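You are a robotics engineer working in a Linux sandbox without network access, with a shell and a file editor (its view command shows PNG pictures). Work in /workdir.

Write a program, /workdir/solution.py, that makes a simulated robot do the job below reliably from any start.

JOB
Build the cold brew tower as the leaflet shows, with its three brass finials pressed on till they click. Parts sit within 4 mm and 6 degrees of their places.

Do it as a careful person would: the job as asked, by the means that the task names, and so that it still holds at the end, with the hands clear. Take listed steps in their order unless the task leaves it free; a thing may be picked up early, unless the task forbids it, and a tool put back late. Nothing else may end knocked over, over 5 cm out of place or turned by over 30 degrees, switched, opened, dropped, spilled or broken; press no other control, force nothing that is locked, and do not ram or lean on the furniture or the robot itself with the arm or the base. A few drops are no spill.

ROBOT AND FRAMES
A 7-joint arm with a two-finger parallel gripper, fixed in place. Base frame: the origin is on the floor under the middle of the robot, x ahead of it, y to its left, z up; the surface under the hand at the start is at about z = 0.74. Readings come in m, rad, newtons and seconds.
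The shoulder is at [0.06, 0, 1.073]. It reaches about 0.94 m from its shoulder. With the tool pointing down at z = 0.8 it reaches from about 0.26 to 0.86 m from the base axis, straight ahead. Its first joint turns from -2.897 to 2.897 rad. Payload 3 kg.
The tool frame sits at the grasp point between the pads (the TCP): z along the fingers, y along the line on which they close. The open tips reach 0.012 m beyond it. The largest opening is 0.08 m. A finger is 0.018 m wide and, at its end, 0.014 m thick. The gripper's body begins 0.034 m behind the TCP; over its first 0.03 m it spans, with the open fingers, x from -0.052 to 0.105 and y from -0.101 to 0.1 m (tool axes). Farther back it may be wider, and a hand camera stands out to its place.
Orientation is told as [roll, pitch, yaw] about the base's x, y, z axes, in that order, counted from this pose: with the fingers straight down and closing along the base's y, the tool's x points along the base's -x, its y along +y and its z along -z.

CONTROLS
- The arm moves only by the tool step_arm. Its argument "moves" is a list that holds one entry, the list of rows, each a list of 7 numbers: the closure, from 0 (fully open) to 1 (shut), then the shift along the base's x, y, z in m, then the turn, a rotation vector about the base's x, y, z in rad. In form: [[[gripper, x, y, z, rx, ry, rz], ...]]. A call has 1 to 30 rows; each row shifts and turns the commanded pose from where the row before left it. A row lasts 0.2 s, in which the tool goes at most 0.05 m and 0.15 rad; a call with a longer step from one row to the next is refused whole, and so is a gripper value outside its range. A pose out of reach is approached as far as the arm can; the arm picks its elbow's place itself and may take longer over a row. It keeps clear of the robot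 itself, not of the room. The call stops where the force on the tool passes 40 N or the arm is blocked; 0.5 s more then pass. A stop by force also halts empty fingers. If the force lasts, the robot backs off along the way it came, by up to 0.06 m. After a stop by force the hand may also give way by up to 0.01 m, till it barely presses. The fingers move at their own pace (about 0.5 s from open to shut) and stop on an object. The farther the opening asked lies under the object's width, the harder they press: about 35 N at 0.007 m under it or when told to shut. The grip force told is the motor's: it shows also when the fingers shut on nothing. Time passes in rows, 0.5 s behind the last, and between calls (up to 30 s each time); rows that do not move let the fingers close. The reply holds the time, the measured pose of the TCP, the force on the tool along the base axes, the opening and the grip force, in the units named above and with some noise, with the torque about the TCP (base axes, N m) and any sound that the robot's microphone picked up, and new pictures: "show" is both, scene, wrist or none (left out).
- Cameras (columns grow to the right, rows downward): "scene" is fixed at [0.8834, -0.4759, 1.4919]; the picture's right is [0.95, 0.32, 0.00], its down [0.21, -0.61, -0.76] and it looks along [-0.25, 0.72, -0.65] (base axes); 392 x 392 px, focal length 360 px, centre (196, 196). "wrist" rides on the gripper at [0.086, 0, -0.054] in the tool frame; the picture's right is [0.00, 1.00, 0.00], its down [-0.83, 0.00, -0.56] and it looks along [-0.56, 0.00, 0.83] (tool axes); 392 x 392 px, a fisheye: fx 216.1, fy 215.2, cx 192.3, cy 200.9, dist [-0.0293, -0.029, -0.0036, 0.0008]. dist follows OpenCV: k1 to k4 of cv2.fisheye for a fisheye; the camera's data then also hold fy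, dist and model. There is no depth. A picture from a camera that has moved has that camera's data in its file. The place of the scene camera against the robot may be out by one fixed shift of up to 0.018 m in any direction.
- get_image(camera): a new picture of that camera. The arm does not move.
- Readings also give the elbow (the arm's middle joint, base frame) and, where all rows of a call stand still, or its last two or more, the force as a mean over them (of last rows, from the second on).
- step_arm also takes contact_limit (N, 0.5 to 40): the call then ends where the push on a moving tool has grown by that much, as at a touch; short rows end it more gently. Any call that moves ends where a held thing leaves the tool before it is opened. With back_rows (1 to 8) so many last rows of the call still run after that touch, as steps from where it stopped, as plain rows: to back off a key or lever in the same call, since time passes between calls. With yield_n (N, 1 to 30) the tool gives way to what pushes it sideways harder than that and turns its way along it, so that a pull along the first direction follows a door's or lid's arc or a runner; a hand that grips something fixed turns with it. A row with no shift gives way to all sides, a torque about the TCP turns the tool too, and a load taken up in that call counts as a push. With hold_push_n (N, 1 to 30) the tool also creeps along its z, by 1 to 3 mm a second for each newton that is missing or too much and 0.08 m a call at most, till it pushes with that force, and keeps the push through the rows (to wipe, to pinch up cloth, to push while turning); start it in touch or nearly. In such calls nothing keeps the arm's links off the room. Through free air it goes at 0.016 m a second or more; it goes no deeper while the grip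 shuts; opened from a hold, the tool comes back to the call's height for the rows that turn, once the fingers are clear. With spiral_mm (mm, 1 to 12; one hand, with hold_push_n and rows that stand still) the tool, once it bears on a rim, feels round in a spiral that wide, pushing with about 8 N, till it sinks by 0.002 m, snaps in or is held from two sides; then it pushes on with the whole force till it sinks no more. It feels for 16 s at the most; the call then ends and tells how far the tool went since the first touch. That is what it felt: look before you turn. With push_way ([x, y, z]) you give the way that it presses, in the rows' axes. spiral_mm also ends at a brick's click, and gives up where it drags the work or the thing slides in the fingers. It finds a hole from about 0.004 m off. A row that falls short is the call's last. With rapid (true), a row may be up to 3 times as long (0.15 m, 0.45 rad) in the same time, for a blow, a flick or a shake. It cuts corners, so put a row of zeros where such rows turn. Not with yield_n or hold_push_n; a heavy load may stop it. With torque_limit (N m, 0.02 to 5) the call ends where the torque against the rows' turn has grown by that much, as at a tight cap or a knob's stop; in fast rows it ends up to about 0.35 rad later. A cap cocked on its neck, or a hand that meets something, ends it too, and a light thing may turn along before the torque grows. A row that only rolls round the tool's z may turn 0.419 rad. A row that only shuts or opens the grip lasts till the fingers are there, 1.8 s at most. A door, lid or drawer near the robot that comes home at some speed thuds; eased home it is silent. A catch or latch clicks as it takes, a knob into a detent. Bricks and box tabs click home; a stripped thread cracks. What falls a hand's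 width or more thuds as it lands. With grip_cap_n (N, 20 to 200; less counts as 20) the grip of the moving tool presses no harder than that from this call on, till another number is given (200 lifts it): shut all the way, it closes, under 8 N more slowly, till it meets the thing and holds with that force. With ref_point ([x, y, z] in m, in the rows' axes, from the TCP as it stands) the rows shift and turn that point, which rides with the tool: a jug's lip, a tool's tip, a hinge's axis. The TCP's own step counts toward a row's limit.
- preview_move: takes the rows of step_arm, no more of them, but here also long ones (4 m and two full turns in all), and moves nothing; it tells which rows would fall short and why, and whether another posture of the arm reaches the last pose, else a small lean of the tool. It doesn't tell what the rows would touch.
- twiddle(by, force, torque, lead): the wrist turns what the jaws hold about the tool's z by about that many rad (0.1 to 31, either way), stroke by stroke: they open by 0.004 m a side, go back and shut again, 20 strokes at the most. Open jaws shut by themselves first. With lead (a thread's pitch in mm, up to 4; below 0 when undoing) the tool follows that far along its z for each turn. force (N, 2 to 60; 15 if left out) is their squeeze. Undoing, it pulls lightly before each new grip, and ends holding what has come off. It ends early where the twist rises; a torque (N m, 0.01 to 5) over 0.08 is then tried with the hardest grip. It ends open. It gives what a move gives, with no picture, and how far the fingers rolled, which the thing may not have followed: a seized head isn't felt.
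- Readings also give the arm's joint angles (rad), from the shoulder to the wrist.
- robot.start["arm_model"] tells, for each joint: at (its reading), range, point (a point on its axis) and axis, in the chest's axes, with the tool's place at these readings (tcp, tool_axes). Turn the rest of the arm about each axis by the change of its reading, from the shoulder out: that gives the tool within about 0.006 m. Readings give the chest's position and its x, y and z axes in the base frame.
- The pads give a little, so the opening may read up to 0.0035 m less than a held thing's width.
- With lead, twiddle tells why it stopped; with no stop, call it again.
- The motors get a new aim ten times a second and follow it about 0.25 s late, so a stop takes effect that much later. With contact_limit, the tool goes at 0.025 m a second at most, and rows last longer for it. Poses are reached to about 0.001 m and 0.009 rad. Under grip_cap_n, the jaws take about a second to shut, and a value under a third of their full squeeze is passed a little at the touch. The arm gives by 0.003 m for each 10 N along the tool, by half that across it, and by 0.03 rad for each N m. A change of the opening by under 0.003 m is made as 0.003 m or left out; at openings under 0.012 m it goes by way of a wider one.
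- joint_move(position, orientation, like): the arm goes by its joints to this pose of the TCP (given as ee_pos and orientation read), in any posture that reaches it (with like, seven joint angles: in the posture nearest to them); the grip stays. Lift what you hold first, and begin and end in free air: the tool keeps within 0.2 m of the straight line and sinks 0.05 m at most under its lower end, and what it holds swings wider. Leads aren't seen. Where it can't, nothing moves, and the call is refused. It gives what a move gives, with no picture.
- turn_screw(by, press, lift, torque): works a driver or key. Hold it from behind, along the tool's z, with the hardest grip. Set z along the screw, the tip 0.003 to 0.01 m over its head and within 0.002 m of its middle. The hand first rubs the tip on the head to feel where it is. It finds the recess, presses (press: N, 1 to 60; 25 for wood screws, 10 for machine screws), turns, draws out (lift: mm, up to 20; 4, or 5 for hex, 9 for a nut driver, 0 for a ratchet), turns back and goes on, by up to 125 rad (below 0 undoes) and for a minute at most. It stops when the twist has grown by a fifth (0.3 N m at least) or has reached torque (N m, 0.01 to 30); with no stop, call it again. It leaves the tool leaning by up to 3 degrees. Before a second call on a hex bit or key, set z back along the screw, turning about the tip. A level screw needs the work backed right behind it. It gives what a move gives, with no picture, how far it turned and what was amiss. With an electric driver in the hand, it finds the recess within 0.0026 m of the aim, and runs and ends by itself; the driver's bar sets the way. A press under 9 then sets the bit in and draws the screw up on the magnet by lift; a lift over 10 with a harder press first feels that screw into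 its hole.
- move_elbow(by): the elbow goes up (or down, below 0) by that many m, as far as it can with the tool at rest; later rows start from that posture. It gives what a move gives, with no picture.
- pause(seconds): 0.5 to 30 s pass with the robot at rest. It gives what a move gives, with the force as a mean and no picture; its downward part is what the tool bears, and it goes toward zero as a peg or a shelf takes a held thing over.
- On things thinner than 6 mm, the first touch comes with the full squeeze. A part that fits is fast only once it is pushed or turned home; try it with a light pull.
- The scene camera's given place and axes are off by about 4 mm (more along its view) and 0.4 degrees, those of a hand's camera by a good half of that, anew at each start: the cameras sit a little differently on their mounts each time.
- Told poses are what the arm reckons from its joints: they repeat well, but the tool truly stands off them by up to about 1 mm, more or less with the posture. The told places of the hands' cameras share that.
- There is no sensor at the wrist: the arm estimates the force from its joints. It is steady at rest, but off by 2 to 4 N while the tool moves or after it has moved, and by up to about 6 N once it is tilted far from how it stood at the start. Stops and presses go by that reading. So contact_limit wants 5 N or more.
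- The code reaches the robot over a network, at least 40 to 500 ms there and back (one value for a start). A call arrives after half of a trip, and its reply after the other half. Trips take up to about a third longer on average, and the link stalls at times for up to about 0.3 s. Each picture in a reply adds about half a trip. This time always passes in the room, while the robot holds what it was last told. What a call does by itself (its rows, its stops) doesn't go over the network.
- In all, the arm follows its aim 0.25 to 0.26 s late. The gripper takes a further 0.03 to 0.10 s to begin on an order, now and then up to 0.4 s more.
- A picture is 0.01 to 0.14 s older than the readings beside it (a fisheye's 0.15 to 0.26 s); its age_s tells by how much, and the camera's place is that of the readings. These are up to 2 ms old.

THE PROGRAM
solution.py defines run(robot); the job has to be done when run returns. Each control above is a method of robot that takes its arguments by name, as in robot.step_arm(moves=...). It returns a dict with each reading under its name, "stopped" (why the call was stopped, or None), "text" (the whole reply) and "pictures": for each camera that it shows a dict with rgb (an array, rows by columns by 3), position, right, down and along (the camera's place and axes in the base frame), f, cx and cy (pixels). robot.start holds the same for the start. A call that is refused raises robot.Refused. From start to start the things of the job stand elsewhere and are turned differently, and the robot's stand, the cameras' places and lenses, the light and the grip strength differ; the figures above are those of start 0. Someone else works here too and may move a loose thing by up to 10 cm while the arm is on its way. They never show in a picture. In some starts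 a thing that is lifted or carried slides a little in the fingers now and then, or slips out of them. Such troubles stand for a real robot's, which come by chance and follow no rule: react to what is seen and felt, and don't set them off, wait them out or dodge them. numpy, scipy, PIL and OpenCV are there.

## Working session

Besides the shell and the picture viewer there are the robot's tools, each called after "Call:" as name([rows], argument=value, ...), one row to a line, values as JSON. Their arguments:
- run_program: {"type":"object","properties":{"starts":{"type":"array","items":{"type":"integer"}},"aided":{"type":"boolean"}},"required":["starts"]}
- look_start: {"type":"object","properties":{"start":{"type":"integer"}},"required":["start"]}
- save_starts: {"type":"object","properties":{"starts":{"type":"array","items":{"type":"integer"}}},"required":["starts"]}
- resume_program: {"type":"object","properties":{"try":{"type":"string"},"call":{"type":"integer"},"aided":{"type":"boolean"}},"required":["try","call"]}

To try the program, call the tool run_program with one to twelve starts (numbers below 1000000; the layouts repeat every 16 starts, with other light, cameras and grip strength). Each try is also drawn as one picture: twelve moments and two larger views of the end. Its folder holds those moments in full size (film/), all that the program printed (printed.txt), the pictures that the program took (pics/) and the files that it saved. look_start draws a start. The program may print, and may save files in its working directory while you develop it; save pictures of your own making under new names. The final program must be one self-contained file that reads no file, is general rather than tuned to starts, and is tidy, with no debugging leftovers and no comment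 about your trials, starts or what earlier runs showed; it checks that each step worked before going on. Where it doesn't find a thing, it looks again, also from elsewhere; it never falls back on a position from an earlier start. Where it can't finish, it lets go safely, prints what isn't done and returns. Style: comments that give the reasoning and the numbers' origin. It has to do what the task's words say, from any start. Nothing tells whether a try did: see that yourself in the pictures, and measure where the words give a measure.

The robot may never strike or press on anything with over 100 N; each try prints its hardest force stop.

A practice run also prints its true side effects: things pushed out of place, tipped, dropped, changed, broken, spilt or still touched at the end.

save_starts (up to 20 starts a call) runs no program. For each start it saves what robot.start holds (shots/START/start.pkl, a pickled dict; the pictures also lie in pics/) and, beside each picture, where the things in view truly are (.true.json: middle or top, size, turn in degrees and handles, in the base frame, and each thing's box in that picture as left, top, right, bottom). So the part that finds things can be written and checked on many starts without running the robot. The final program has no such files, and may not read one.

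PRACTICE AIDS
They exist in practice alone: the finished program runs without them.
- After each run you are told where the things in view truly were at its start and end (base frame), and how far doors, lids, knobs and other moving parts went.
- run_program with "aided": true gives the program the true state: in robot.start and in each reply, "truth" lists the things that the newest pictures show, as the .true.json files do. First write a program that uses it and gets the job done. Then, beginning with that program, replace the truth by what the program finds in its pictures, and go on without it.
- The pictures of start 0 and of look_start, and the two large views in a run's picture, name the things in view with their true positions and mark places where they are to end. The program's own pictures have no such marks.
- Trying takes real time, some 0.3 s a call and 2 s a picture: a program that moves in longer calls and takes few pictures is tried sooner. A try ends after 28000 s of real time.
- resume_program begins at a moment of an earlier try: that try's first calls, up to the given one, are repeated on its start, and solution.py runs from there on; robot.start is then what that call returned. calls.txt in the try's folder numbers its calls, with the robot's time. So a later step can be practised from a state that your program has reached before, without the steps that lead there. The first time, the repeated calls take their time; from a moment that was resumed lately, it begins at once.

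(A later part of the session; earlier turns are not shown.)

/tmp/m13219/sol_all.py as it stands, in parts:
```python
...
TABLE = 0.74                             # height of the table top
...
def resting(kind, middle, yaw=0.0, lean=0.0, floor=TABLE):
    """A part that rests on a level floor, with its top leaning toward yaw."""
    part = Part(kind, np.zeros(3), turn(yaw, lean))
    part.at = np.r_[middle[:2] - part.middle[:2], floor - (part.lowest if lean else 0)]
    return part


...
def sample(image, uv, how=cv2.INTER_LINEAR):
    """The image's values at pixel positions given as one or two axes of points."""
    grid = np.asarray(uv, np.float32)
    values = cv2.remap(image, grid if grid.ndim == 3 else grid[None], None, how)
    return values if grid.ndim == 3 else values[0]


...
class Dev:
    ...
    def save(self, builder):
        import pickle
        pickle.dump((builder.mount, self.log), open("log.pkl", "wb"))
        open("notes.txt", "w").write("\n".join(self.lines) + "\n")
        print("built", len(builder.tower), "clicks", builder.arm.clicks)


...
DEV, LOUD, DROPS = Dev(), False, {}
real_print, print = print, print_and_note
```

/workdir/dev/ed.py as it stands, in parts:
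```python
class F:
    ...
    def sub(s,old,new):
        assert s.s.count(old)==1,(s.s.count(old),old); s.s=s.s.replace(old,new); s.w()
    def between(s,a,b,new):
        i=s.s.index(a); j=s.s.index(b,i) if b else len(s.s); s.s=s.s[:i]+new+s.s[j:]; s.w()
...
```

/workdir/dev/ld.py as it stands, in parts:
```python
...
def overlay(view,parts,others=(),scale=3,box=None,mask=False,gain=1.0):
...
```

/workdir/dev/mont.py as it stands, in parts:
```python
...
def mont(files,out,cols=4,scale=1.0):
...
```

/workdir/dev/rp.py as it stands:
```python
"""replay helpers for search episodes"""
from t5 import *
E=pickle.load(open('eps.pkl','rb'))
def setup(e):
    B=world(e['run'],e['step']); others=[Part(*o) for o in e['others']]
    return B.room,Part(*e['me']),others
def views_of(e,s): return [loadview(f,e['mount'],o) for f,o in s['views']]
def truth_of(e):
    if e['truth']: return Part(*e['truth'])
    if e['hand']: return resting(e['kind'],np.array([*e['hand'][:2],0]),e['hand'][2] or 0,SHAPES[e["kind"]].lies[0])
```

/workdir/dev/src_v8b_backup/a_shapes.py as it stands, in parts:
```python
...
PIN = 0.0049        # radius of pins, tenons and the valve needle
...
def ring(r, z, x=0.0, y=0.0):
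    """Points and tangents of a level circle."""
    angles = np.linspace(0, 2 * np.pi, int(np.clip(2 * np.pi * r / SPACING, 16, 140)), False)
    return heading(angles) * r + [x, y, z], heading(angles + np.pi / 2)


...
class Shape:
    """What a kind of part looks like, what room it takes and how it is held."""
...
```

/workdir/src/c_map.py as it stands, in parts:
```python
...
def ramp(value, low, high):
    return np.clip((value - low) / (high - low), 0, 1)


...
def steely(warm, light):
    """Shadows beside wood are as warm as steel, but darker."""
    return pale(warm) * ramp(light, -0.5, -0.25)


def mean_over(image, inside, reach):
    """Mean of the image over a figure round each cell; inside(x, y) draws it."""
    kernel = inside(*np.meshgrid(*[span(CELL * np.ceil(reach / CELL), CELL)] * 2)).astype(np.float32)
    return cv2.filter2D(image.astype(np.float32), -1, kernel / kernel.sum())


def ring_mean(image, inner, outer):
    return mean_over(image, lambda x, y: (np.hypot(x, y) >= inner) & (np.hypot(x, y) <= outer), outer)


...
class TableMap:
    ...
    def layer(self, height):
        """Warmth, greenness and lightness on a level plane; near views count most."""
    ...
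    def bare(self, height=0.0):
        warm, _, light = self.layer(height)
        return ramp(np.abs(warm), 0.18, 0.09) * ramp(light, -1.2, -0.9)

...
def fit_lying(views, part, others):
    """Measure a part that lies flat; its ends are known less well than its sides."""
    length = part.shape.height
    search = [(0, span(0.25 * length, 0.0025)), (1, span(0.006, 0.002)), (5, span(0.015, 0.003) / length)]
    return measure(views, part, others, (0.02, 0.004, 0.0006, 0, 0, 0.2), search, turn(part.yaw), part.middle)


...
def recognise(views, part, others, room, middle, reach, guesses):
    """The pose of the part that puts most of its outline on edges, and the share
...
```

```bash
cd /workdir && awk "/=== needle/{p=1} p" runs/043_start223/notes.txt | grep -vE "locate|hand |hover|miss|rated" | cut -c1-170 | sed -n 17,60p; cat dev/lastpics.py 2>/dev/null | head -30; ls dev | tr '\n' ' '
```

```text
 1374   !! peck needle 13.1167
 1384 down stopped in row 7:  [ 0.096 -0.112 13.268] [1.3, 2.4, 3.0]
 1386   !! pushed [ 0.274 -0.03  13.195] [0.8, 1.9, 10.5]
 1387   !! peck needle 13.2102
 1399 down stopped in row 7:  [-0.864  0.404 13.61 ] [1.4, 1.0, 2.1]
 1401   !! pushed [-0.664  0.548 13.469] [1.3, 0.3, 9.5]
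 1402   !! peck needle 13.4684
 1410 down stopped in row 6:  [ 0.929 -0.789 13.41 ] [2.8, 2.3, 2.0]
 1412   !! pushed [ 1.226 -0.388 13.067] [2.8, 0.8, 9.8]
 1413   !! peck needle 13.066
 1423 down stopped in row 7:  [-0.703 -0.484 13.61 ] [2.3, 2.2, 2.6]
 1425   !! pushed [-0.639 -0.259 13.409] [2.8, 1.4, 9.9]
 1426   !! peck needle 13.5092
 1435 down stopped in row 7:  [ 1.084  0.241 13.171] [1.7, 1.2, 1.9]
 1438   !! pushed [ 1.176  0.285 12.946] [1.8, 0.5, 9.2]
 1438   !! peck needle 12.9453
 1447 down stopped in row 6:  [-0.053 -0.529 13.067] [1.0, 0.6, 1.5]
 1449   !! pushed [ 0.851 -1.43  12.995] [1.8, 0.3, 9.3]
 1450   !! peck needle 12.9669
 1462 down stopped in row 6:  [-0.249  0.699 13.443] [1.7, 0.9, 1.6]
 1464   !! pushed [-0.068  0.816 13.299] [1.8, 0.5, 9.1]
 1465   !! peck needle 13.2988
 1473 down stopped in row 7:  [-2.314  1.154 13.498] [1.8, 2.1, 2.5]
 1475   !! pushed [-1.69   0.974 13.441] [1.6, 1.6, 10.1]
 1476   !! peck needle 13.4406
 1484 down stopped in row 7:  [ 1.744 -1.001 13.126] [1.1, 0.7, 1.4]
 1486   !! pushed [ 2.027 -0.984 12.884] [1.2, 0.0, 9.0]
 1487   !! peck needle 12.8844
 1499 down stopped in row 7:  [-1.799 -0.659 13.486] [1.5, 2.3, 2.1]
 1501   !! pushed [-1.455 -0.697 13.343] [1.2, 1.7, 10.3]
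 1502   !! peck needle 13.3432
 1504   !! stopped in row 3: the held thing left the tool; the commanded pose is now the measured one {} [ 0.16  0.22  0.28  1.87  0.87  1.73 -2.25]
PRINT needle: the needle slipped out of the fingers
 1518 elbow 0.0361 0.0017 [-0.036  0.049  0.031  0.01   0.005 -0.008 -0.005] [ 0.14  -0.325 -0.663] None
 1522 again needle [0.436 0.367 1.062] lean 0.00 sup 0.00
 1528 again needle [0.436 0.367 1.062] lean 0.00 sup 0.00
 1535 again needle [0.412 0.602 0.765] lean 2.00 sup 0.46
 1548 again close needle [0.436 0.367 1.062] lean 0.00 yaw 2.53 sup 0.00 T glass [0.437, 0.367, 1.028] 0
 1559 again needle [0.534 0.336 0.763] lean 1.95 sup 0.86
 1574 again close needle [0.436 0.367 1.062] lean 0.00 yaw 2.53 sup 0.00 T glass [0.437, 0.367, 1.028] 0
 1582 again needle [0.756 0.558 0.745] lean 1.57 sup 0.43
 1590 elbow 0.0254 0.0012 [ 0.008 -0.03  -0.017  0.002  0.017 -0.003 -0.008] [-0.236 -0.459 -0.2  ] None
 1597 again close needle [0.436 0.367 1.062] lean 0.00 yaw 2.53 sup 0.00 T glass [0.437, 0.367, 1.028] 0
 1605 again needle [0.437 0.754 0.77 ] lean 1.56 sup 0.58
base.py build.py calall.py col.py crop.py devlog.py dims.py dims2.py e1.py e61.py e62.py e63.py e_.py ed.py eps.pkl eps.py eps_old.pkl fits.py fk.py geo.py ld.py lint.py m134.pkl mc.py mc2.py mc3.py mont.py null.py orth.py r30.sh rp.py solution_v8b_final.py src_v4_backup src_v4b_backup src_v5_backup src_v6_backup src_v7b_backup src_v8a_backup src_v8b_backup stats.py t1.py t10.py t10s.py t11.py t12.py t13.py t14.py t15.py t16.py t17.py t18.py t19.py t2.py t20.py t21.py t22.py t23.py t24.py t3.py t30.py t31.py t4.py t40.py t41.py t42.py t43.py t44.py t45.py t46.py t47.py t48.py t5.py t6.py t60.py t61.py t7.py t8.py t9.py topview.py 
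```

```bash
cd /workdir && python3 - <<'EOF'
import glob,os
from PIL import Image,ImageDraw
W=Image.new('RGB',(392*4,392*3))
for r,(s,ks) in enumerate(((220,(-3,-2)),(223,(-3,-2)),(225,(-3,-2)),(227,(-3,-2)))):
    fs=sorted(glob.glob(f'runs/043_start{s}/pics/*_wrist.png'),key=lambda f:int(os.path.basename(f).split('_')[0]))
    for c,k in enumerate((-4,-3,-2)):
        m=Image.open(fs[k]).convert('RGB'); ImageDraw.Draw(m).text((3,3),f'{s} {os.path.basename(fs[k])}',fill='red'); W.paste(m,(392*r,392*c))
W.save('/tmp/f.png')
EOF
```

```text
(no output)
```

View /tmp/f.png

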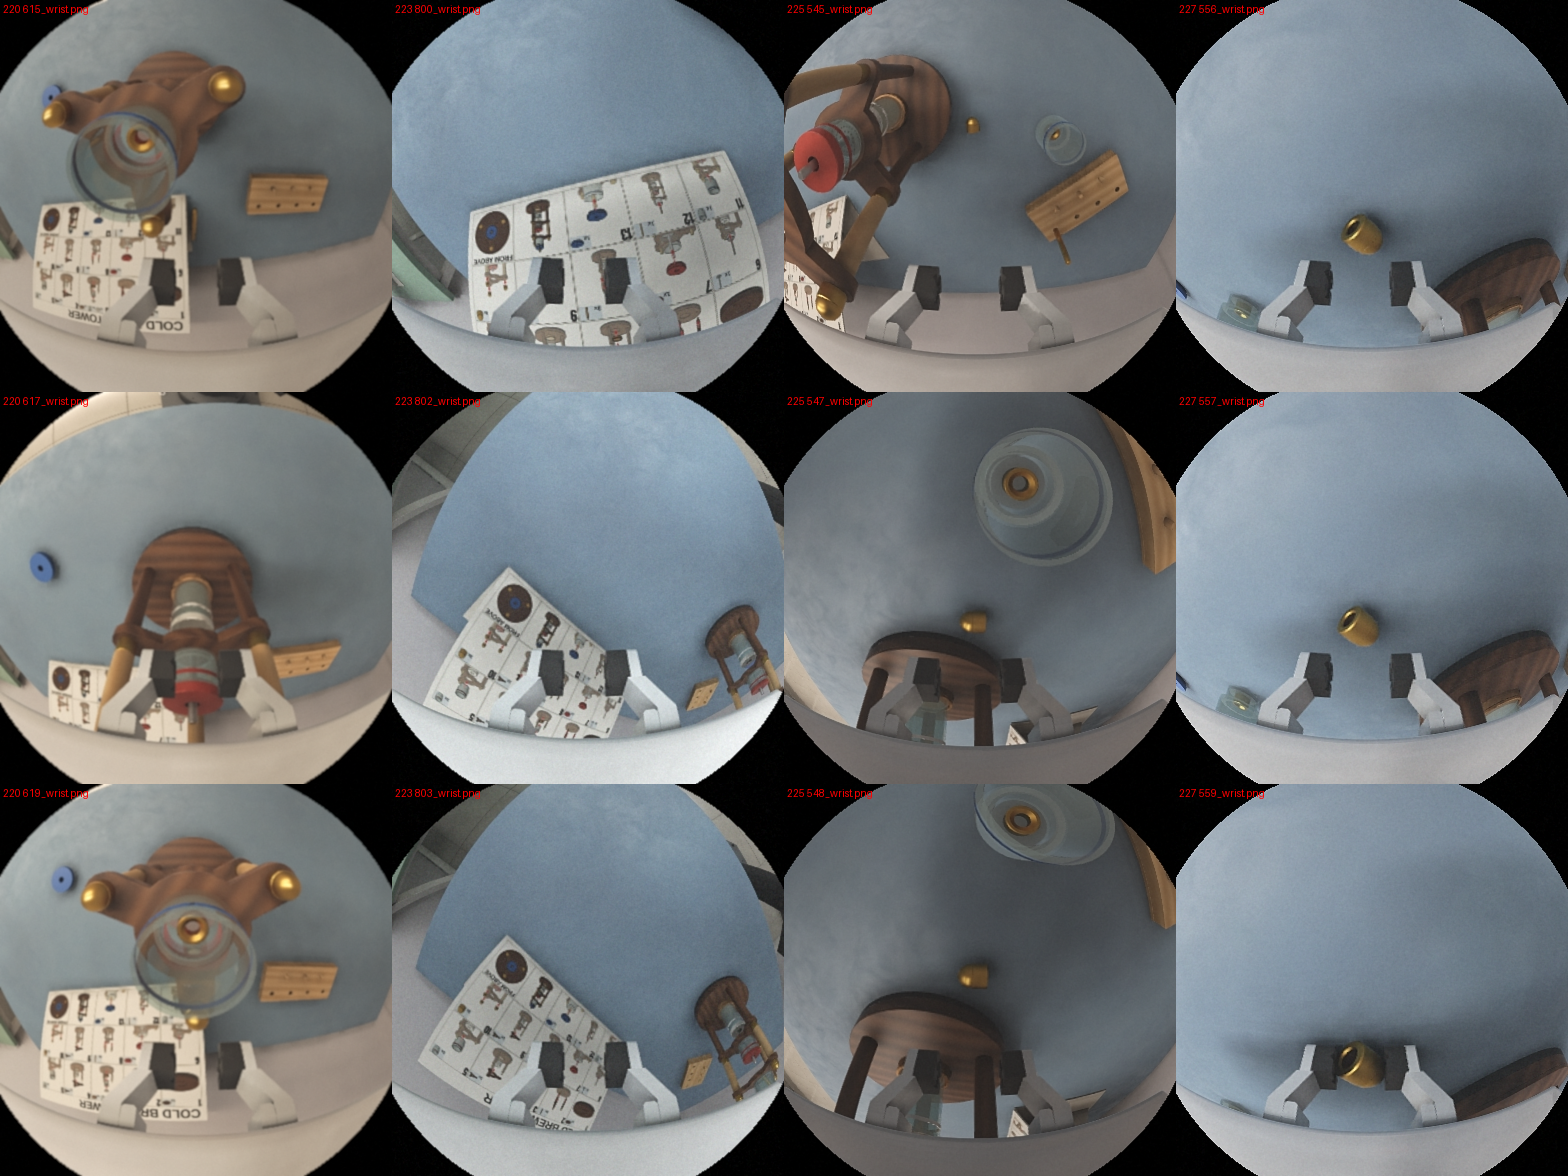

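```bash
cd /workdir && grep -h "jaws closed" runs/0{29,3*,4*}*/printed.txt | sort | uniq -c; grep -A3 "again.* finial" runs/043_start227/notes.txt | grep -E "rated|again" | cut -c1-230; grep -B1 "again" runs/043_start227/notes.txt | grep rated | tail -2| cut -c1-230;  grep -B3 -A3 "again close needle" runs/043_start220/notes.txt | tail -7 | cut -c1-230; awk "/again close needle/{p=1} p" runs/043_start223/notes.txt | grep -E "rated|locate|ref|hand |hover" | head -14 | cut -c1-200; grep -B1 -m1 "again close needle" runs/043_start223/notes.txt | cut -c1-230; python3 - <<'EOF'
from PIL import Image
W=Image.new('RGB',(1800,600))
for i,(f,b) in enumerate((('runs/043_start220/pics/615_wrist.png',(120,150,270,300)),('runs/043_start220/pics/619_wrist.png',(120,30,270,180)),('runs/043_start227/pics/557_wrist.png',(135,185,235,285)))):
    W.paste(Image.open(f).convert('RGB').crop(b).resize((600,600),Image.BICUBIC),(600*i,0))
W.save('/tmp/f.png')
EOF
```

```text
      1 finial 3: the jaws closed to 0.0236 on the finial
      1 finial 3: the jaws closed to 0.0238 on the finial
      2 finial 3: the jaws closed to 0.0240 on the finial
      1 finial 3: the jaws closed to 0.0241 on the finial
 1082 again finial [0.543 0.233 0.75 ] lean 1.57 sup 0.58
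 1090   rated 29/0.58(0.547 0.233 0.752 y-0.00 l0.00) 23/0.53(0.547 0.232 0.752 y-0.00 l0.00) 17/0.48(0.546 0.230 0.750 y-2.01 l1.57) 14/0.45(0.547 0.230 0.750 y-1.84 l1.57)
 1090 again close finial [0.547 0.233 0.752] lean 0.00 yaw -0.00 sup 0.58 T post [0.564, 0.356, 0.831] 0
 1082   rated 15/0.58(0.543 0.233 0.750 y2.88 l1.57) 14/0.58(0.543 0.233 0.750 y2.88 l1.57) 14/0.58(0.543 0.233 0.750 y2.88 l1.57) 11/0.52(0.543 0.234 0.750 y-2.86 l1.57)
 1090   rated 29/0.58(0.547 0.233 0.752 y-0.00 l0.00) 23/0.53(0.547 0.232 0.752 y-0.00 l0.00) 17/0.48(0.546 0.230 0.750 y-2.01 l1.57) 14/0.45(0.547 0.230 0.750 y-1.84 l1.57)
 1236   rated 11/0.44(0.481 0.280 0.770 y2.24 l1.57) 11/0.44(0.480 0.280 0.770 y-0.90 l1.57) 10/0.00(0.528 0.365 0.819 y-0.20 l0.00) 8/0.44(0.723 0.182 0.746 y-3.11 l1.59)
 1236 again needle [0.481 0.28  0.77 ] lean 1.57 sup 0.44
 1247   rated 18/0.44(0.495 0.261 0.768 y2.27 l1.57) 14/0.42(0.494 0.262 0.768 y-0.87 l1.57) 10/0.00(0.528 0.365 0.819 y-0.20 l0.00) 3/0.34(0.469 0.273 0.768 y-0.92 l1.57)
 1247 again close needle [0.495 0.261 0.768] lean 1.57 yaw 2.27 sup 0.44 T coaster [0.524, 0.312, 0.77] 0
 1247   locate needle        sup 0.49 d [-0.3 -0.  -0. ] [ 0. -0.  5.]
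 1247   locate needle        sup 0.55 d [0.4 0.1 0. ] [0. 0. 0.]
PRINT needle: no room for a grip on the needle
 1314   locate needle        sup 0.73 d [-0.3 -0.3  0.2] [-0. -0. -1.]
 1314   locate needle        sup 0.57 d [ 0.   0.1 -0. ] [ 0.  0. -3.]
 1326   locate needle        sup 0.74 d [ 0.2  1.  -0.1] [-0.  0. -4.]
 1326   locate blue lid      sup 0.76 d [-0.5  0.1 -0.4] [0. 0. 0.]
 1330   locate needle        sup 0.65 d [-0.  -1.  -0.1] [ 0. -0. -1.]
 1330   locate blue lid      sup 0.78 d [-0.4  0.3 -0.3] [0. 0. 0.]
 1333   ref    needle        sup 0.62 d [-0.6  0.8  0.1] [ 0. -0.  0.]
 1358   hand   needle        sup 0.00 d [19.9  0.5  1. ] [  -0. -194.    0.] pts [15, 15, 14, 38, 39]
 1358 SLID needle hand [-5.723  0.5   19.077] [15, 15, 14, 38, 39]
 1358   hover  water glass   sup 0.65 d [-1.9 -0.1 -0.9] [0. 0. 0.]
 1365   hand   needle        sup 0.00 d [-0.  0.  0.] [0. 0. 0.] pts [11, 42, 11, 35, 28]
 1365   hover  water glass   sup 0.53 d [ 0.7 -0.1 -0.5] [0. 0. 0.]
 1374   hand   needle        sup 0.00 d [-0.   0.1  0. ] [0. 0. 0.] pts [11, 33, 12, 23, 23]
 1377   hand   needle        sup 0.00 d [-0.  -0.2 -0. ] [0. 0. 0.] pts [9, 41, 10, 35, 27]
 1314   rated 100/0.82(0.325 0.558 0.746 y1.44 l1.59) 100/0.82(0.325 0.558 0.746 y1.45 l1.57) 99/0.82(0.325 0.558 0.745 y1.45 l1.57) 95/0.80(0.326 0.560 0.745 y-1.70 l1.57)
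 1314 again close needle [0.325 0.558 0.746] lean 1.59 yaw 1.44 sup 0.82 T post [0.373, 0.385, 0.831] 0
```

View /tmp/f.png

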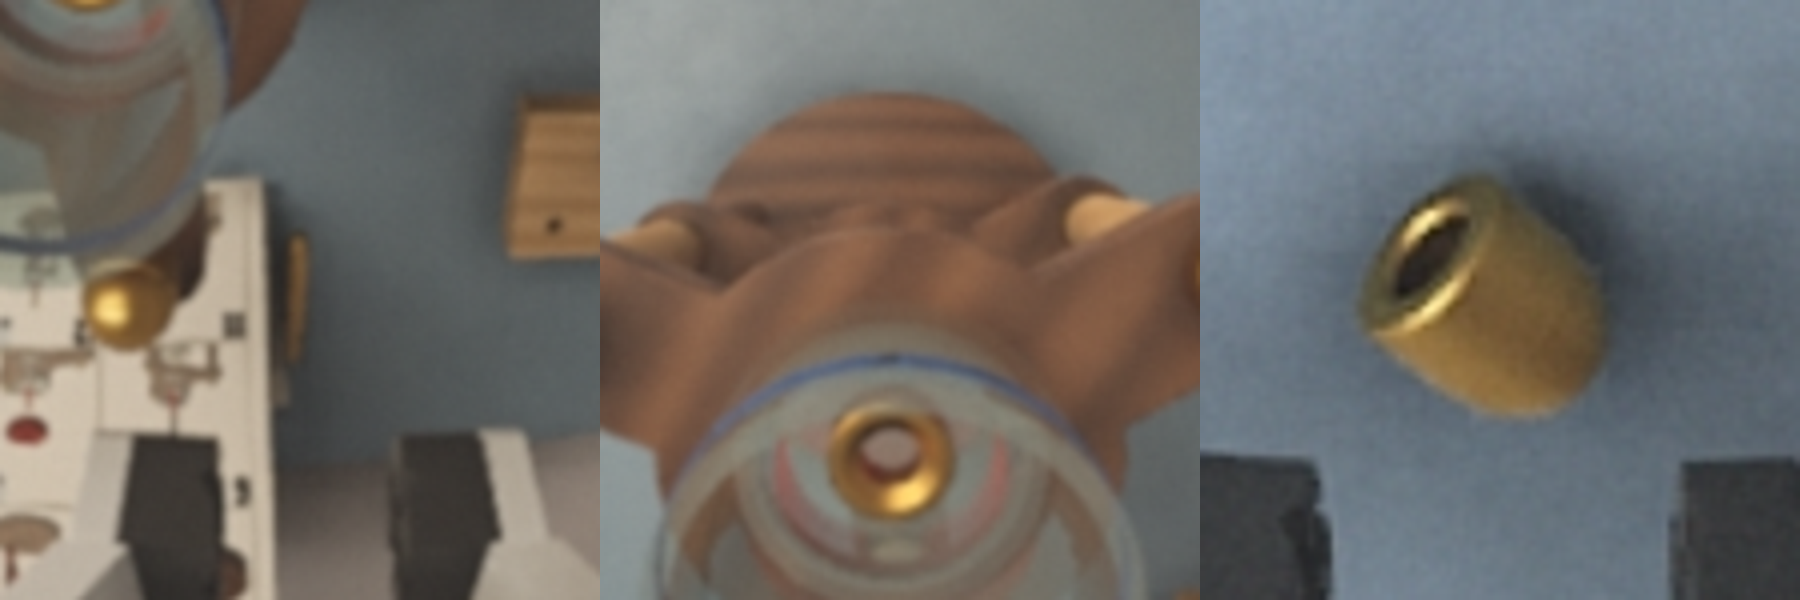

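```bash
cd /workdir/dev && OMP_NUM_THREADS=1 python3 eps.py | grep 043_ | cut -c1-120; cat > t62.py <<'EOF'
"""lying finials: overlay best fits in the close views; t62.py ep ..."""
from rp import *
DEV.reply={}; ims=[]
for i in map(int,sys.argv[1:]):
    e=E[i]; room,me,others=setup(e); s=[s for s in e['steps'] if s['close']][-1]; V=views_of(e,s)
    rated=[]; DEV.rated=lambda r: rated.extend(r)
    f,sup=recognise(V,me,others,room,np.r_[s['at'][:2],TABLE],.1,[])
    allf=[fit_lying(V,resting('finial',f.middle,y,np.pi/2),others) for y in np.arange(0,6.28,.3)]
    b=max(allf,key=lambda x:x[1])
    print(i,'chosen l%.2f y%.2f sup %.2f'%(f.lean,f.yaw,sup),'| best of all yaws y%.2f sup %.2f'%(b[0].yaw,b[1]),' '.join('%.1f:%.2f'%(p.yaw,q) for p,q in allf[::2]))
    ims+=[overlay(v,[f,b[0]],others,5,80,gain=min(2.5,200/np.percentile(v.rgb,98))) for v in V]
mont(ims,'/tmp/f.png',4)
EOF
```

```text
182 043_start216 needle | needle 2 t 1180 ([0.633, 0.577, 0.76], np.float64(1.24)) None
185 043_start217 beech post | beech post 1 2 t 728 ([0.543, 0.446, 0.75], np.float64(1.57)) None
186 043_start217 beech post | beech post 1 2 t 776 ([0.512, 0.493, 0.749], np.float64(1.57)) None
189 043_start217 needle | needle 2 t 1356 ([0.492, 0.514, 0.745], np.float64(1.59)) None
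190 043_start217 needle | needle 2 t 1438 ([0.495, 0.509, 0.745], np.float64(1.57)) None
191 043_start217 needle | needle 2 t 1516 ([0.447, 0.441, 0.745], np.float64(1.57)) None
192 043_start218 carafe | carafe 2 t 361 ([0.556, 0.158, 0.765], np.float64(1.57)) None
195 043_start218 beech post | beech post 1 2 t 785 ([0.367, 0.778, 0.749], np.float64(1.57)) None
202 043_start219 beech post | beech post 1 16 t 741 ([0.53, 0.543, 0.774], np.float64(1.58)) None
206 043_start219 needle | needle 2 t 1556 ([0.429, 0.428, 0.745], np.float64(1.57)) None
208 043_start220 filter | filter 2 t 518 ([0.671, 0.268, 0.751], np.float64(1.76)) None
214 043_start220 needle | needle 2 t 1236 None None
219 043_start221 needle | needle 2 t 1065 ([0.522, 0.523, 0.762], np.float64(1.25)) None
224 043_start222 needle | needle 2 t 1206 ([0.528, 0.625, 0.76], np.float64(1.26)) None
226 043_start223 beech post | beech post 1 2 t 684 ([0.311, 0.64, 0.749], np.float64(1.57)) None
230 043_start223 needle | needle 2 t 1302 ([0.326, 0.559, 0.746], np.float64(1.59)) None
231 043_start223 needle | needle 16 t 1522 None None
232 043_start224 filter | filter 3 t 611 ([0.653, 0.042, 0.751], np.float64(1.76)) None
235 043_start224 finial | finial 3 2 t 1179 ([0.36, 0.125, 0.75], np.float64(1.57)) None
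240 043_start225 finial | finial 3 2 t 1247 None None
253 043_start227 finial | finial 3 2 t 1082 None None
```

```bash
cd /workdir/dev && OMP_NUM_THREADS=1 python3 t62.py 253 240 235 142 146 149 150 153 167 169
```

```text
253 chosen l0.00 y-0.00 sup 0.57 | best of all yaws y1.30 sup 0.67 -0.3:0.36 1.2:0.51 1.3:0.65 1.3:0.67 2.6:0.37 3.0:0.47 -2.7:0.37 -2.0:0.51 -1.7:0.50 -0.9:0.36 -0.1:0.39
240 chosen l1.57 y-2.17 sup 0.50 | best of all yaws y-2.14 sup 0.49 0.1:0.27 0.6:0.22 1.2:0.24 1.9:0.37 2.5:0.45 2.5:0.43 -2.3:0.43 -2.2:0.49 -1.6:0.23 -0.8:0.28 -0.5:0.28
235 chosen l1.57 y1.33 sup 0.66 | best of all yaws y1.37 sup 0.68 -0.3:0.35 0.2:0.32 1.3:0.65 1.4:0.68 2.3:0.29 3.0:0.36 -2.8:0.33 -2.0:0.35 -1.5:0.28 -0.4:0.31 -0.3:0.35
142 chosen l1.57 y1.34 sup 0.55 | best of all yaws y1.36 sup 0.55 0.1:0.30 0.2:0.37 1.3:0.55 1.4:0.54 2.4:0.30 3.0:0.40 -3.0:0.27 -2.0:0.23 -1.5:0.33 -0.9:0.24 -0.5:0.29
146 chosen l1.57 y-0.71 sup 0.68 | best of all yaws y-0.73 sup 0.68 -0.2:0.29 0.8:0.32 1.0:0.28 1.7:0.28 2.5:0.30 2.9:0.33 -2.3:0.37 -2.2:0.37 -0.7:0.68 -0.7:0.68 -0.7:0.67
149 chosen l1.57 y0.84 sup 0.56 | best of all yaws y0.84 sup 0.56 -0.4:0.34 0.8:0.56 0.9:0.55 1.6:0.26 2.4:0.41 2.6:0.31 -2.5:0.31 -2.4:0.34 -1.5:0.28 -0.8:0.33 -0.4:0.32
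150 chosen l1.57 y-1.20 sup 0.71 | best of all yaws y-1.20 sup 0.71 -0.0:0.33 0.7:0.22 1.5:0.31 1.8:0.37 2.4:0.29 2.9:0.35 -2.8:0.38 -2.0:0.34 -1.2:0.70 -1.2:0.69 -0.3:0.36
153 chosen l1.57 y-1.92 sup 0.57 | best of all yaws y-1.90 sup 0.58 -0.1:0.33 0.6:0.37 1.1:0.36 1.9:0.35 2.6:0.37 2.7:0.35 -2.4:0.40 -2.0:0.56 -1.9:0.58 -1.0:0.38 -0.2:0.33
167 chosen l1.57 y3.01 sup 0.68 | best of all yaws y3.00 sup 0.68 0.0:0.29 0.6:0.22 1.4:0.27 1.8:0.30 2.9:0.64 3.0:0.64 3.0:0.67 -1.9:0.30 -1.3:0.43 -1.3:0.45 -0.4:0.33
169 chosen l1.57 y-2.85 sup 0.59 | best of all yaws y-2.87 sup 0.59 0.1:0.28 0.6:0.28 1.4:0.32 1.8:0.30 2.5:0.30 -2.9:0.59 -2.8:0.58 -2.7:0.50 -1.3:0.33 -0.9:0.26 -0.2:0.28
```

View /tmp/f.png

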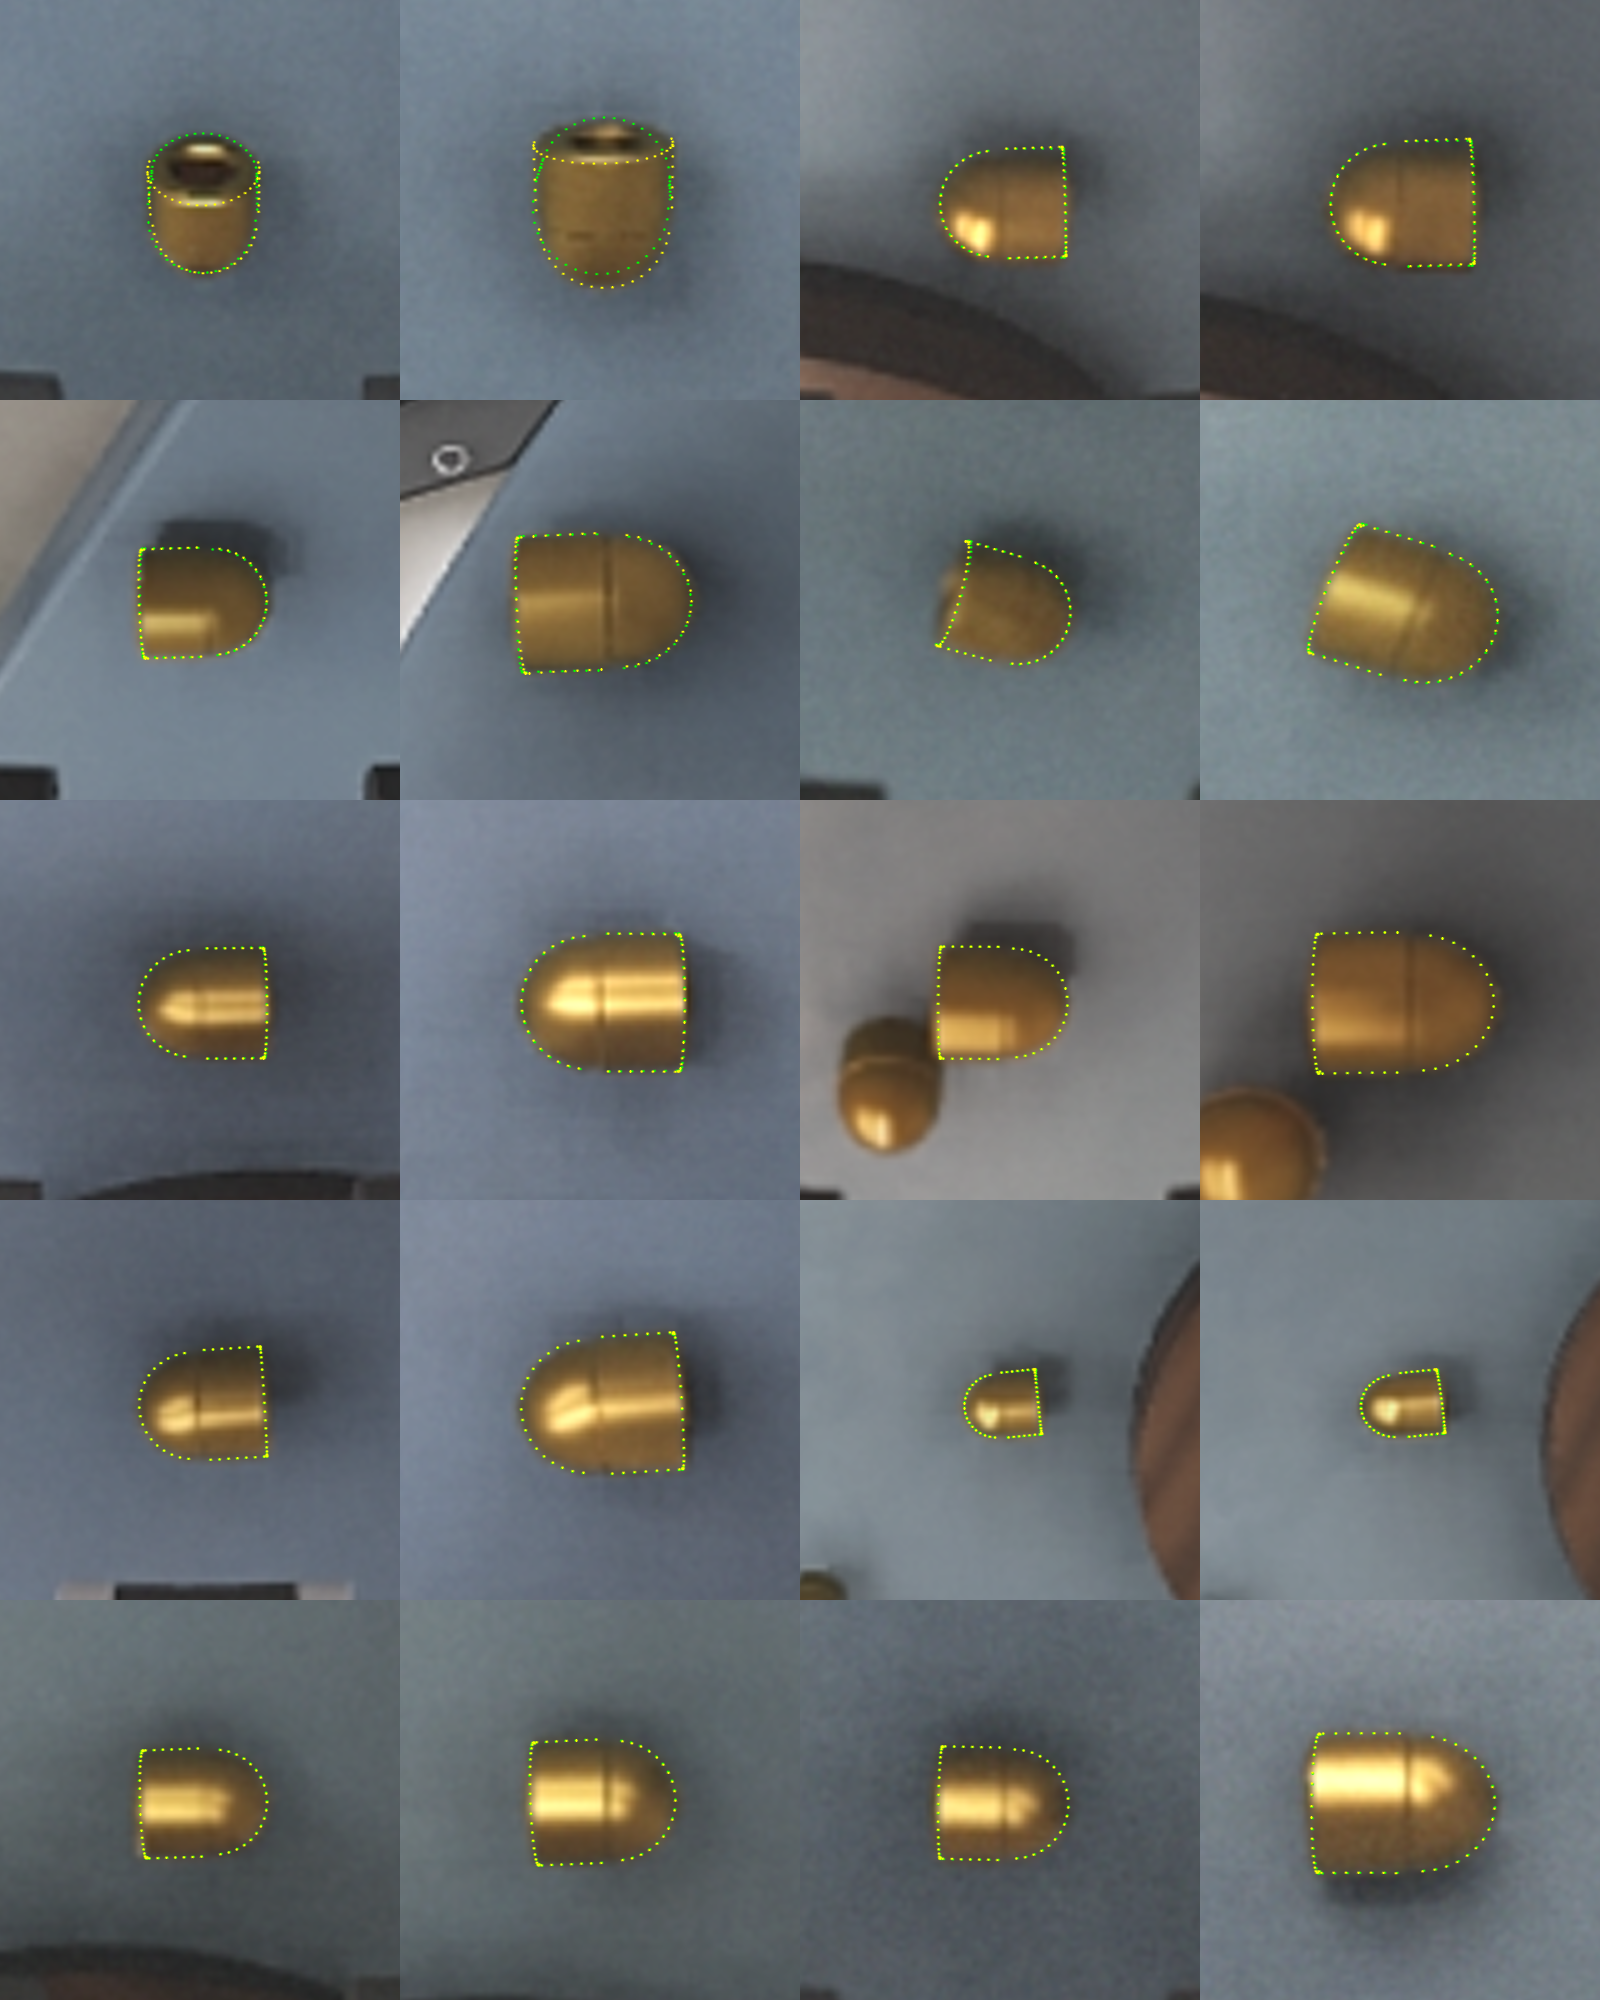

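```bash
cd /workdir/dev && cat > e64.py <<'EOF'
from ed import F
f=F('a')
f.sub('''def shelf_shape():''','''def finial_shape():
    """A dome on a barrel.  Its chamfered foot and its socket only show when it lies."""
    barrel = (0, 0, 0.0098, 0.0013, 0.012)
    shape = Shape(0.024, [barrel, (0, 0, 0.0085, 0, 0.012), (0, 0, 0.0067, 0, 0.0205), (0, 0, 0.002, 0, 0.023)],
                  [ring(0.0098, 0.0013)], [barrel], [(0, 0, 0.0095, 0.0138)],
                  width=0.0196, tips=0.002, lies=(np.pi / 2,))
    return replace(shape, fallen=replace(shape, edges=shape.edges + [ring(PIN + 0.0005, 0)]))


def shelf_shape():''')
f.between('''    "finial": Shape(0.024''','''    "shelf": shelf_shape(),''','''    "finial": finial_shape(),
''')
f=F('c')
f.between('''def pale(warm):''','''def mean_over(''','''def material(kind, warm, green, light):
    """How much a colour, told against the table's, is that of the kind.  Each limit lies
    between the two; steel is told from the warm shadows beside wood by its lightness."""
    pale, brass = ramp(warm, 0.08, 0.15) * ramp(warm, 0.5, 0.35), ramp(warm, 0.35, 0.65) * ramp(green, -0.01, 0.04)
    return {"red lid": ramp(warm, 0.3, 0.6) * ramp(green, -0.12, -0.2),
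            "blue lid": ramp(warm, -0.15, -0.3),
            "coaster": ramp(warm, 0.5, 0.68) * ramp(green, -0.05, -0.015),
            "white lid": pale * ramp(light, 0.1, 0.35),
            "filter": pale * ramp(light, -0.5, -0.25),
            "finial": brass,
            "needle": brass}.get(kind, ramp(warm, 0.08, 0.25))    # a post is of both wood and brass


''')
f.between('''        height = {"filter": 0.004''','''    @cached_property
    def inland''','''        alike = material(kind, *self.layer({"filter": 0.004, "finial": 0.012}.get(kind, 0.016)))
        hole = 0.009 if kind.endswith("lid") else 0
        return (ring_mean(alike, hole, r - 0.001) - ring_mean(alike, r + 0.004, r + 0.012)) \\
            * ramp(ring_mean(self.bare(), r + 0.01, r + 0.03), 0.1, 0.3)

''')
f.sub('''    warm, _, light = sample(colours, uv).T
    alike = steely(warm, light) if kind == "filter" else ramp(warm, 0.08, 0.25)
''','''    alike = material(kind, *sample(colours, uv).T)
''')
EOF
cat ed.py; python3 e64.py; grep -n '"finial"' ../src/a_shapes.py; sed -n '/def lowest/,/^def resting/p' ../src/a_shapes.py; OMP_NUM_THREADS=1 python3 t62.py 253 240 235 142 146 149 150 153 167 169 | cut -c1-80
```

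```text
class F:
    def __init__(s,name): s.p=name if '/' in name else __import__('glob').glob('/workdir/src/%s_*.py'%name)[0]; s.s=open(s.p).read()
    def sub(s,old,new):
        assert s.s.count(old)==1,(s.s.count(old),old); s.s=s.s.replace(old,new); s.w()
    def between(s,a,b,new):
        i=s.s.index(a); j=s.s.index(b,i) if b else len(s.s); s.s=s.s[:i]+new+s.s[j:]; s.w()
    def w(s): open(s.p,'w').write(s.s)
229:    "finial": finial_shape(),
    def lowest(self):
        _, _, r, bottom, top = np.array(self.shape.solid, float).T
        return self.at[2] + (np.minimum(bottom * self.axes[2, 2], top * self.axes[2, 2]) - r * np.sin(self.lean)).min()

    def point(self, local):
        return self.at + np.asarray(local, float) @ self.axes.T

    def cylinders(self):
        """The room it takes, as upright cylinders (x, y, r, bottom, top) in the base frame."""
        if self.lying:    # a row of them along its axis
            row = np.array([(x, y, z, r) for x, y, r, bottom, top in self.shape.solid
                            for z in np.linspace(bottom, top, 2 + int((top - bottom) / max(r, 0.008)))])
            middles, radii = self.point(row[:, :3]), row[:, 3]
            return np.c_[middles[:, :2], radii, middles[:, 2] - radii, middles[:, 2] + radii]
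        solid = np.array(self.shape.solid, float)
        middles = self.point(np.c_[solid[:, :2], solid[:, 3:].mean(1)])
        half = (solid[:, 4] - solid[:, 3]) / 2
        return np.c_[middles[:, :2], solid[:, 2], middles[:, 2] - half, middles[:, 2] + half]


def resting(kind, middle, yaw=0.0, lean=0.0, floor=TABLE):
253 chosen l1.57 y1.26 sup 0.59 | best of all yaws y1.30 sup 0.60 -0.3:0.33 1.2:
240 chosen l1.57 y2.43 sup 0.43 | best of all yaws y2.46 sup 0.44 0.2:0.27 0.6:0
235 chosen l1.57 y1.33 sup 0.57 | best of all yaws y1.39 sup 0.64 -0.2:0.38 0.6:
142 chosen l1.57 y1.33 sup 0.50 | best of all yaws y1.36 sup 0.51 -0.0:0.35 0.2:
146 chosen l1.57 y-0.69 sup 0.57 | best of all yaws y-0.74 sup 0.61 -0.2:0.24 0.
149 chosen l1.57 y0.84 sup 0.51 | best of all yaws y0.85 sup 0.52 -0.3:0.34 0.8:
150 chosen l1.57 y-1.17 sup 0.52 | best of all yaws y-1.20 sup 0.54 -0.3:0.31 0.
153 chosen l0.00 y-0.00 sup 0.47 | best of all yaws y-1.88 sup 0.50 -0.2:0.35 0.
167 chosen l1.57 y2.95 sup 0.57 | best of all yaws y3.02 sup 0.66 -0.0:0.24 0.5:
169 chosen l1.57 y-2.85 sup 0.54 | best of all yaws y-2.82 sup 0.56 0.1:0.30 0.6
```

```bash
cd /workdir && sed -n 60,232p src/d_room.py
```

```text
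        elbow at its highest.  From the arm's model: the wrist lies 0.207 behind
        the TCP and 0.088 aside, the links are 0.327 and 0.393 long, and the
        forearm's axis passes 0.21 rad over the elbow."""
        fingers, azimuth, dip = self.axes[:, 2], polar(self.tcp)[1], 0.5
        for _ in range(4):
            ahead, level = turn(azimuth, dip).T[:2]
            left = cross(ahead, fingers)
            if ahead @ fingers > 0.85 and left @ level < 0:    # the wrist bends back rather than rolling over
                left = -left
            left += 0.01 * (level - fingers * (level @ fingers))
            left /= np.linalg.norm(left)
            wrist = self.tcp - 0.207 * fingers - 0.088 * cross(fingers, left)
            (r, azimuth), rise = polar(wrist), wrist[2] - SHOULDER[2]
            length = min(np.hypot(r, rise), 0.719)
            at_wrist = np.arccos(min((length ** 2 + 0.393 ** 2 - 0.327 ** 2) / (2 * length * 0.393), 1))
            dip = 0.21 - np.arctan2(rise, r) + at_wrist
        return wrist, wrist - 0.393 * turn(azimuth, dip - 0.21)[:, 0], left, turn(azimuth, dip)[:, 0]

    @property
    def wrist_angles(self):
        """The angles of the last three joints."""
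        wrist, _, left, ahead = self.links
        across, fingers, level = self.axes[:, 1], self.axes[:, 2], heading(polar(wrist)[1] + np.pi / 2)
        return (angle_about(ahead, level, left), angle_about(left, ahead, fingers),
                wrap(angle_about(fingers, left, across) + self.twist) - self.twist)

    def overreach(self):
        return np.linalg.norm(self.links[0] - SHOULDER) - WRIST_REACH

    def possible(self):
        if self.overreach() > 0 or polar(self.links[0])[0] < 0.17:    # nearer, the hand meets the robot's column
            return False
        # A wrist that is nearly straight cannot tilt sideways; it bends back by 0.57 at most.
        roll, bend, spin = self.wrist_angles
        return (abs(roll) < (1.8 if bend > 0.45 else 0.4) and bend > -0.35
                and TWISTS[0] <= min(self.twist, -spin) and max(self.twist, -spin) <= TWISTS[1])

    def within_reach(self):
        pose = self
        while pose.overreach() > 0 and polar(pose.tcp)[0] > 0.3:
            pose = pose.moved(-heading(polar(pose.tcp)[1]) * (pose.overreach() + 0.001))
        return pose


def facing(tcp, twist, pitch=0.0):
    return Pose(np.array(tcp, float), polar(tcp)[1] + twist, pitch)


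def box_points(x, y, z, step=0.007):
    """Points on the faces of a box, as balls of no size."""
    axes = [np.linspace(*limits, int(np.ceil(abs(limits[1] - limits[0]) / step)) + 1) for limits in (x, y, z)]
    grid = np.stack(np.meshgrid(*axes, [0.0], indexing="ij"), -1)[:, :, :, 0]
    skin = np.ones(grid.shape[:3], bool)
    skin[1:-1, 1:-1, 1:-1] = False
    return grid[skin]


# The hand in tool axes as balls (x, y, z, r), from the data sheet and from
# scene pictures: body, its thicker top, a box at the back, the camera with its
# stalk, then the arm's last link and the handle on it.
HAND = np.vstack([box_points((-0.021, 0.021), (-0.101, 0.101), (-0.035, -0.065), 0.009),
                  box_points((-0.028, 0.028), (-0.101, 0.101), (-0.08, -0.115), 0.014),
                  box_points((-0.053, -0.028), (-0.016, 0.016), (-0.048, -0.09), 0.009),
                  box_points((0.07, 0.112), (-0.016, 0.016), (-0.048, -0.09), 0.009),
                  [[0.045, 0, -0.1, 0.018], [0.07, 0, -0.095, 0.018], [0, 0, -0.15, 0.048],
                   [0, -0.06, -0.14, 0.036], [0, 0, -0.21, 0.06]]])
FINGER = np.vstack([box_points((-0.010, 0.010), (0, 0.015), (TIPS, -0.008), 0.005),
                    box_points((-0.011, 0.011), (0.002, 0.022), (-0.014, -0.019), 0.006),
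                    box_points((-0.011, 0.011), (0.002, 0.027), (-0.025, -0.035), 0.006)])


def hand_balls(opening, held=None):
    """The hand with its fingers, and with the part that it holds (in tool axes)."""
    finger = FINGER + [0, opening / 2, 0, 0]
    balls = [HAND, finger, finger * [1, -1, 1, 1]]
    for x, y, r, bottom, top in held.shape.solid if held else ():
        bottom -= max(held.shape.overlap - 0.02, 0)    # it may have slid by more than a route leaves free
        # Rings up the side, and more under the bottom, where a pin could strike.
        rings = [(r, z) for z in np.linspace(bottom, top, 2 + int((top - bottom) / 0.015))]
        for radius, z in rings + [(radius, bottom) for radius in np.arange(r - 0.009, 0, -0.009)]:
            points = held.point(heading(np.linspace(0, 2 * np.pi, 6 + int(radius / 0.002), False)) * radius + [x, y, z])
            balls.append(np.c_[points, np.zeros(len(points))])
    return np.vstack(balls)


# The forearm as balls (to the left of the wrist, back from it, r), from scene
# pictures.  It holds the wrist by a wide plate on its left.
FOREARM = np.array([[0, 0, 0.056], [0.04, 0, 0.06], [0.08, 0, 0.06], [0.095, 0.05, 0.042], [0.09, 0.09, 0.036],
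                    [0.08, 0.135, 0.036], [0.05, 0.18, 0.046], [0, 0.22, 0.062], [0, 0.28, 0.062], [0, 0.34, 0.07]])
SWAY = 0.012      # how far the forearm strays from the model with the elbow set right,
DRIFT = 0.032     # and after a long way, on which the elbow drifts aside


def forearm_balls(pose, slack):
    wrist, _, left, ahead = pose.links
    return np.c_[wrist + FOREARM[:, :1] * left - FOREARM[:, 1:2] * ahead, FOREARM[:, 2] + slack]


class Room:
    """The fixed surroundings: the leaflet, and the wall behind the table."""

    def __init__(self, table_map, leaflet):
        self.cells, self.inland, self.leaflet = table_map.cells, table_map.inland, leaflet
        self.caution = 0.0    # more room is left after each unforeseen contact

    def from_edge(self, points):
        cell = (points[..., :2] - self.cells[0, 0, :2]) / CELL
        return sample(self.inland, np.clip(cell, 0, len(self.inland) - 1))

    def from_leaflet(self, points):
        if self.leaflet is None:
            return np.ones(points.shape[:-1])
        inward, aside, up = np.moveaxis((points - self.leaflet.at) @ self.leaflet.axes, -1, 0)
        # A sheet that rises at 60 degrees to 0.26; its ends are known less well.
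        return np.max([0.5 * up - 0.866 * inward - 0.003, np.abs(aside) - LEAFLET_HALF - 0.015, up - 0.27], 0)

    def is_free(self, points):
        """Whether points are over the table and in front of the leaflet, by the
        few millimetres to which those are known."""
        return (self.from_edge(points) > 0.005) & (self.from_leaflet(points) > 0.005)

    def clearance(self, pose, balls, cylinders, slack=SWAY):
        """Least distance from hand and forearm to the cylinders and the room."""
        hand = np.c_[balls[:, :3] @ pose.axes.T + pose.tcp, balls[:, 3]]
        balls = np.vstack([hand, forearm_balls(pose, slack + self.caution)])
        points, radii = balls[:, :3], balls[:, 3]
        bulk = np.r_[:len(HAND), -len(FOREARM):0]    # only fingers and part are meant to come near the table
        least = min((self.from_leaflet(points) - radii).min(), (points[bulk, 2] - radii[bulk]).min() - TABLE)
        far = np.hypot(*(points - SHOULDER)[:, :2].T) > 0.9    # only there can the table end at a wall
        if far.any():
            least = min(least, (self.from_edge(points[far]) - radii[far]).min())
        low = points[:, 2] - radii < cylinders[:, 4].max(initial=0) + 0.05
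        if low.any():
            points, radii = points[low].astype(np.float32), radii[low]
            # The hand spans 0.22 from the TCP at most; beyond that only tall things can meet the forearm.
            near = np.abs(cylinders[:, :2] - pose.tcp[:2]).max(1) - cylinders[:, 2] < 0.22
            x, y, r, bottom, top = cylinders[near | (cylinders[:, 4] > TABLE + 0.1)].T[:, :, None].astype(np.float32)
            out = np.hypot(points[:, 0] - x, points[:, 1] - y) - r
            over = np.maximum(points[:, 2] - top, bottom - points[:, 2])
            gaps = np.hypot(np.maximum(out, 0), np.maximum(over, 0)) + np.minimum(np.maximum(out, over), 0)
            least = (gaps - radii).min(initial=least)
        return least

    def shaft(self, pose, rise, balls, cylinders):
        """Least clearance on the way straight up from a pose."""
        if not pose.possible() or not pose.moved(rise * UP).possible():
            return -1.0
        least = 1.0
        for lift in np.linspace(0, rise, 2 + int(rise / 0.02)):
            least = min(least, self.clearance(pose.moved(lift * UP), balls, cylinders))
            if least < 0:
                break
        return least

    def risk(self, start, goal, held, cylinders):
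        """What a fall of the held part between two poses may cost: more from high
        up, and most over other things or the table's edge."""
        points = np.array([pose.tcp + pose.axes @ held.middle for pose in [start] + sweep(start, goal)])
        gaps = np.minimum(distance_to(points, cylinders), self.from_edge(points) - 0.03) - held.shape.radius
        return apart(start.tcp, goal.tcp) * (ramp(gaps, 0.015, -0.005).mean() + max(start.tcp[2], goal.tcp[2]) - TABLE)

    def stopover(self, start, goal, held, balls, cylinders):
        """A pose as low as the start, near the goal, by way of which the held part
        runs less risk than on the direct way; None if there is none."""
        ring = [facing(goal.at_height(start.tcp[2]).tcp + r * way, goal.twist, goal.pitch)
                for r in (0.17, 0.22, 0.28) for way in heading(np.arange(24) * np.pi / 12)]
        risks = [(self.risk(start, pose, held, cylinders) + self.risk(pose, goal, held, cylinders), pose)
                 for pose in ring if pose.possible() and apart(pose.tcp, start.tcp) > 0.05]
        direct = self.risk(start, goal, held, cylinders)
        for risk, pose in sorted(risks, key=lambda option: option[0]):
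            if risk < direct - 0.005 and self.shaft(pose, max(goal.tcp[2] - pose.tcp[2], 0), balls, cylinders) > 0.025:
                return pose
        return None
```

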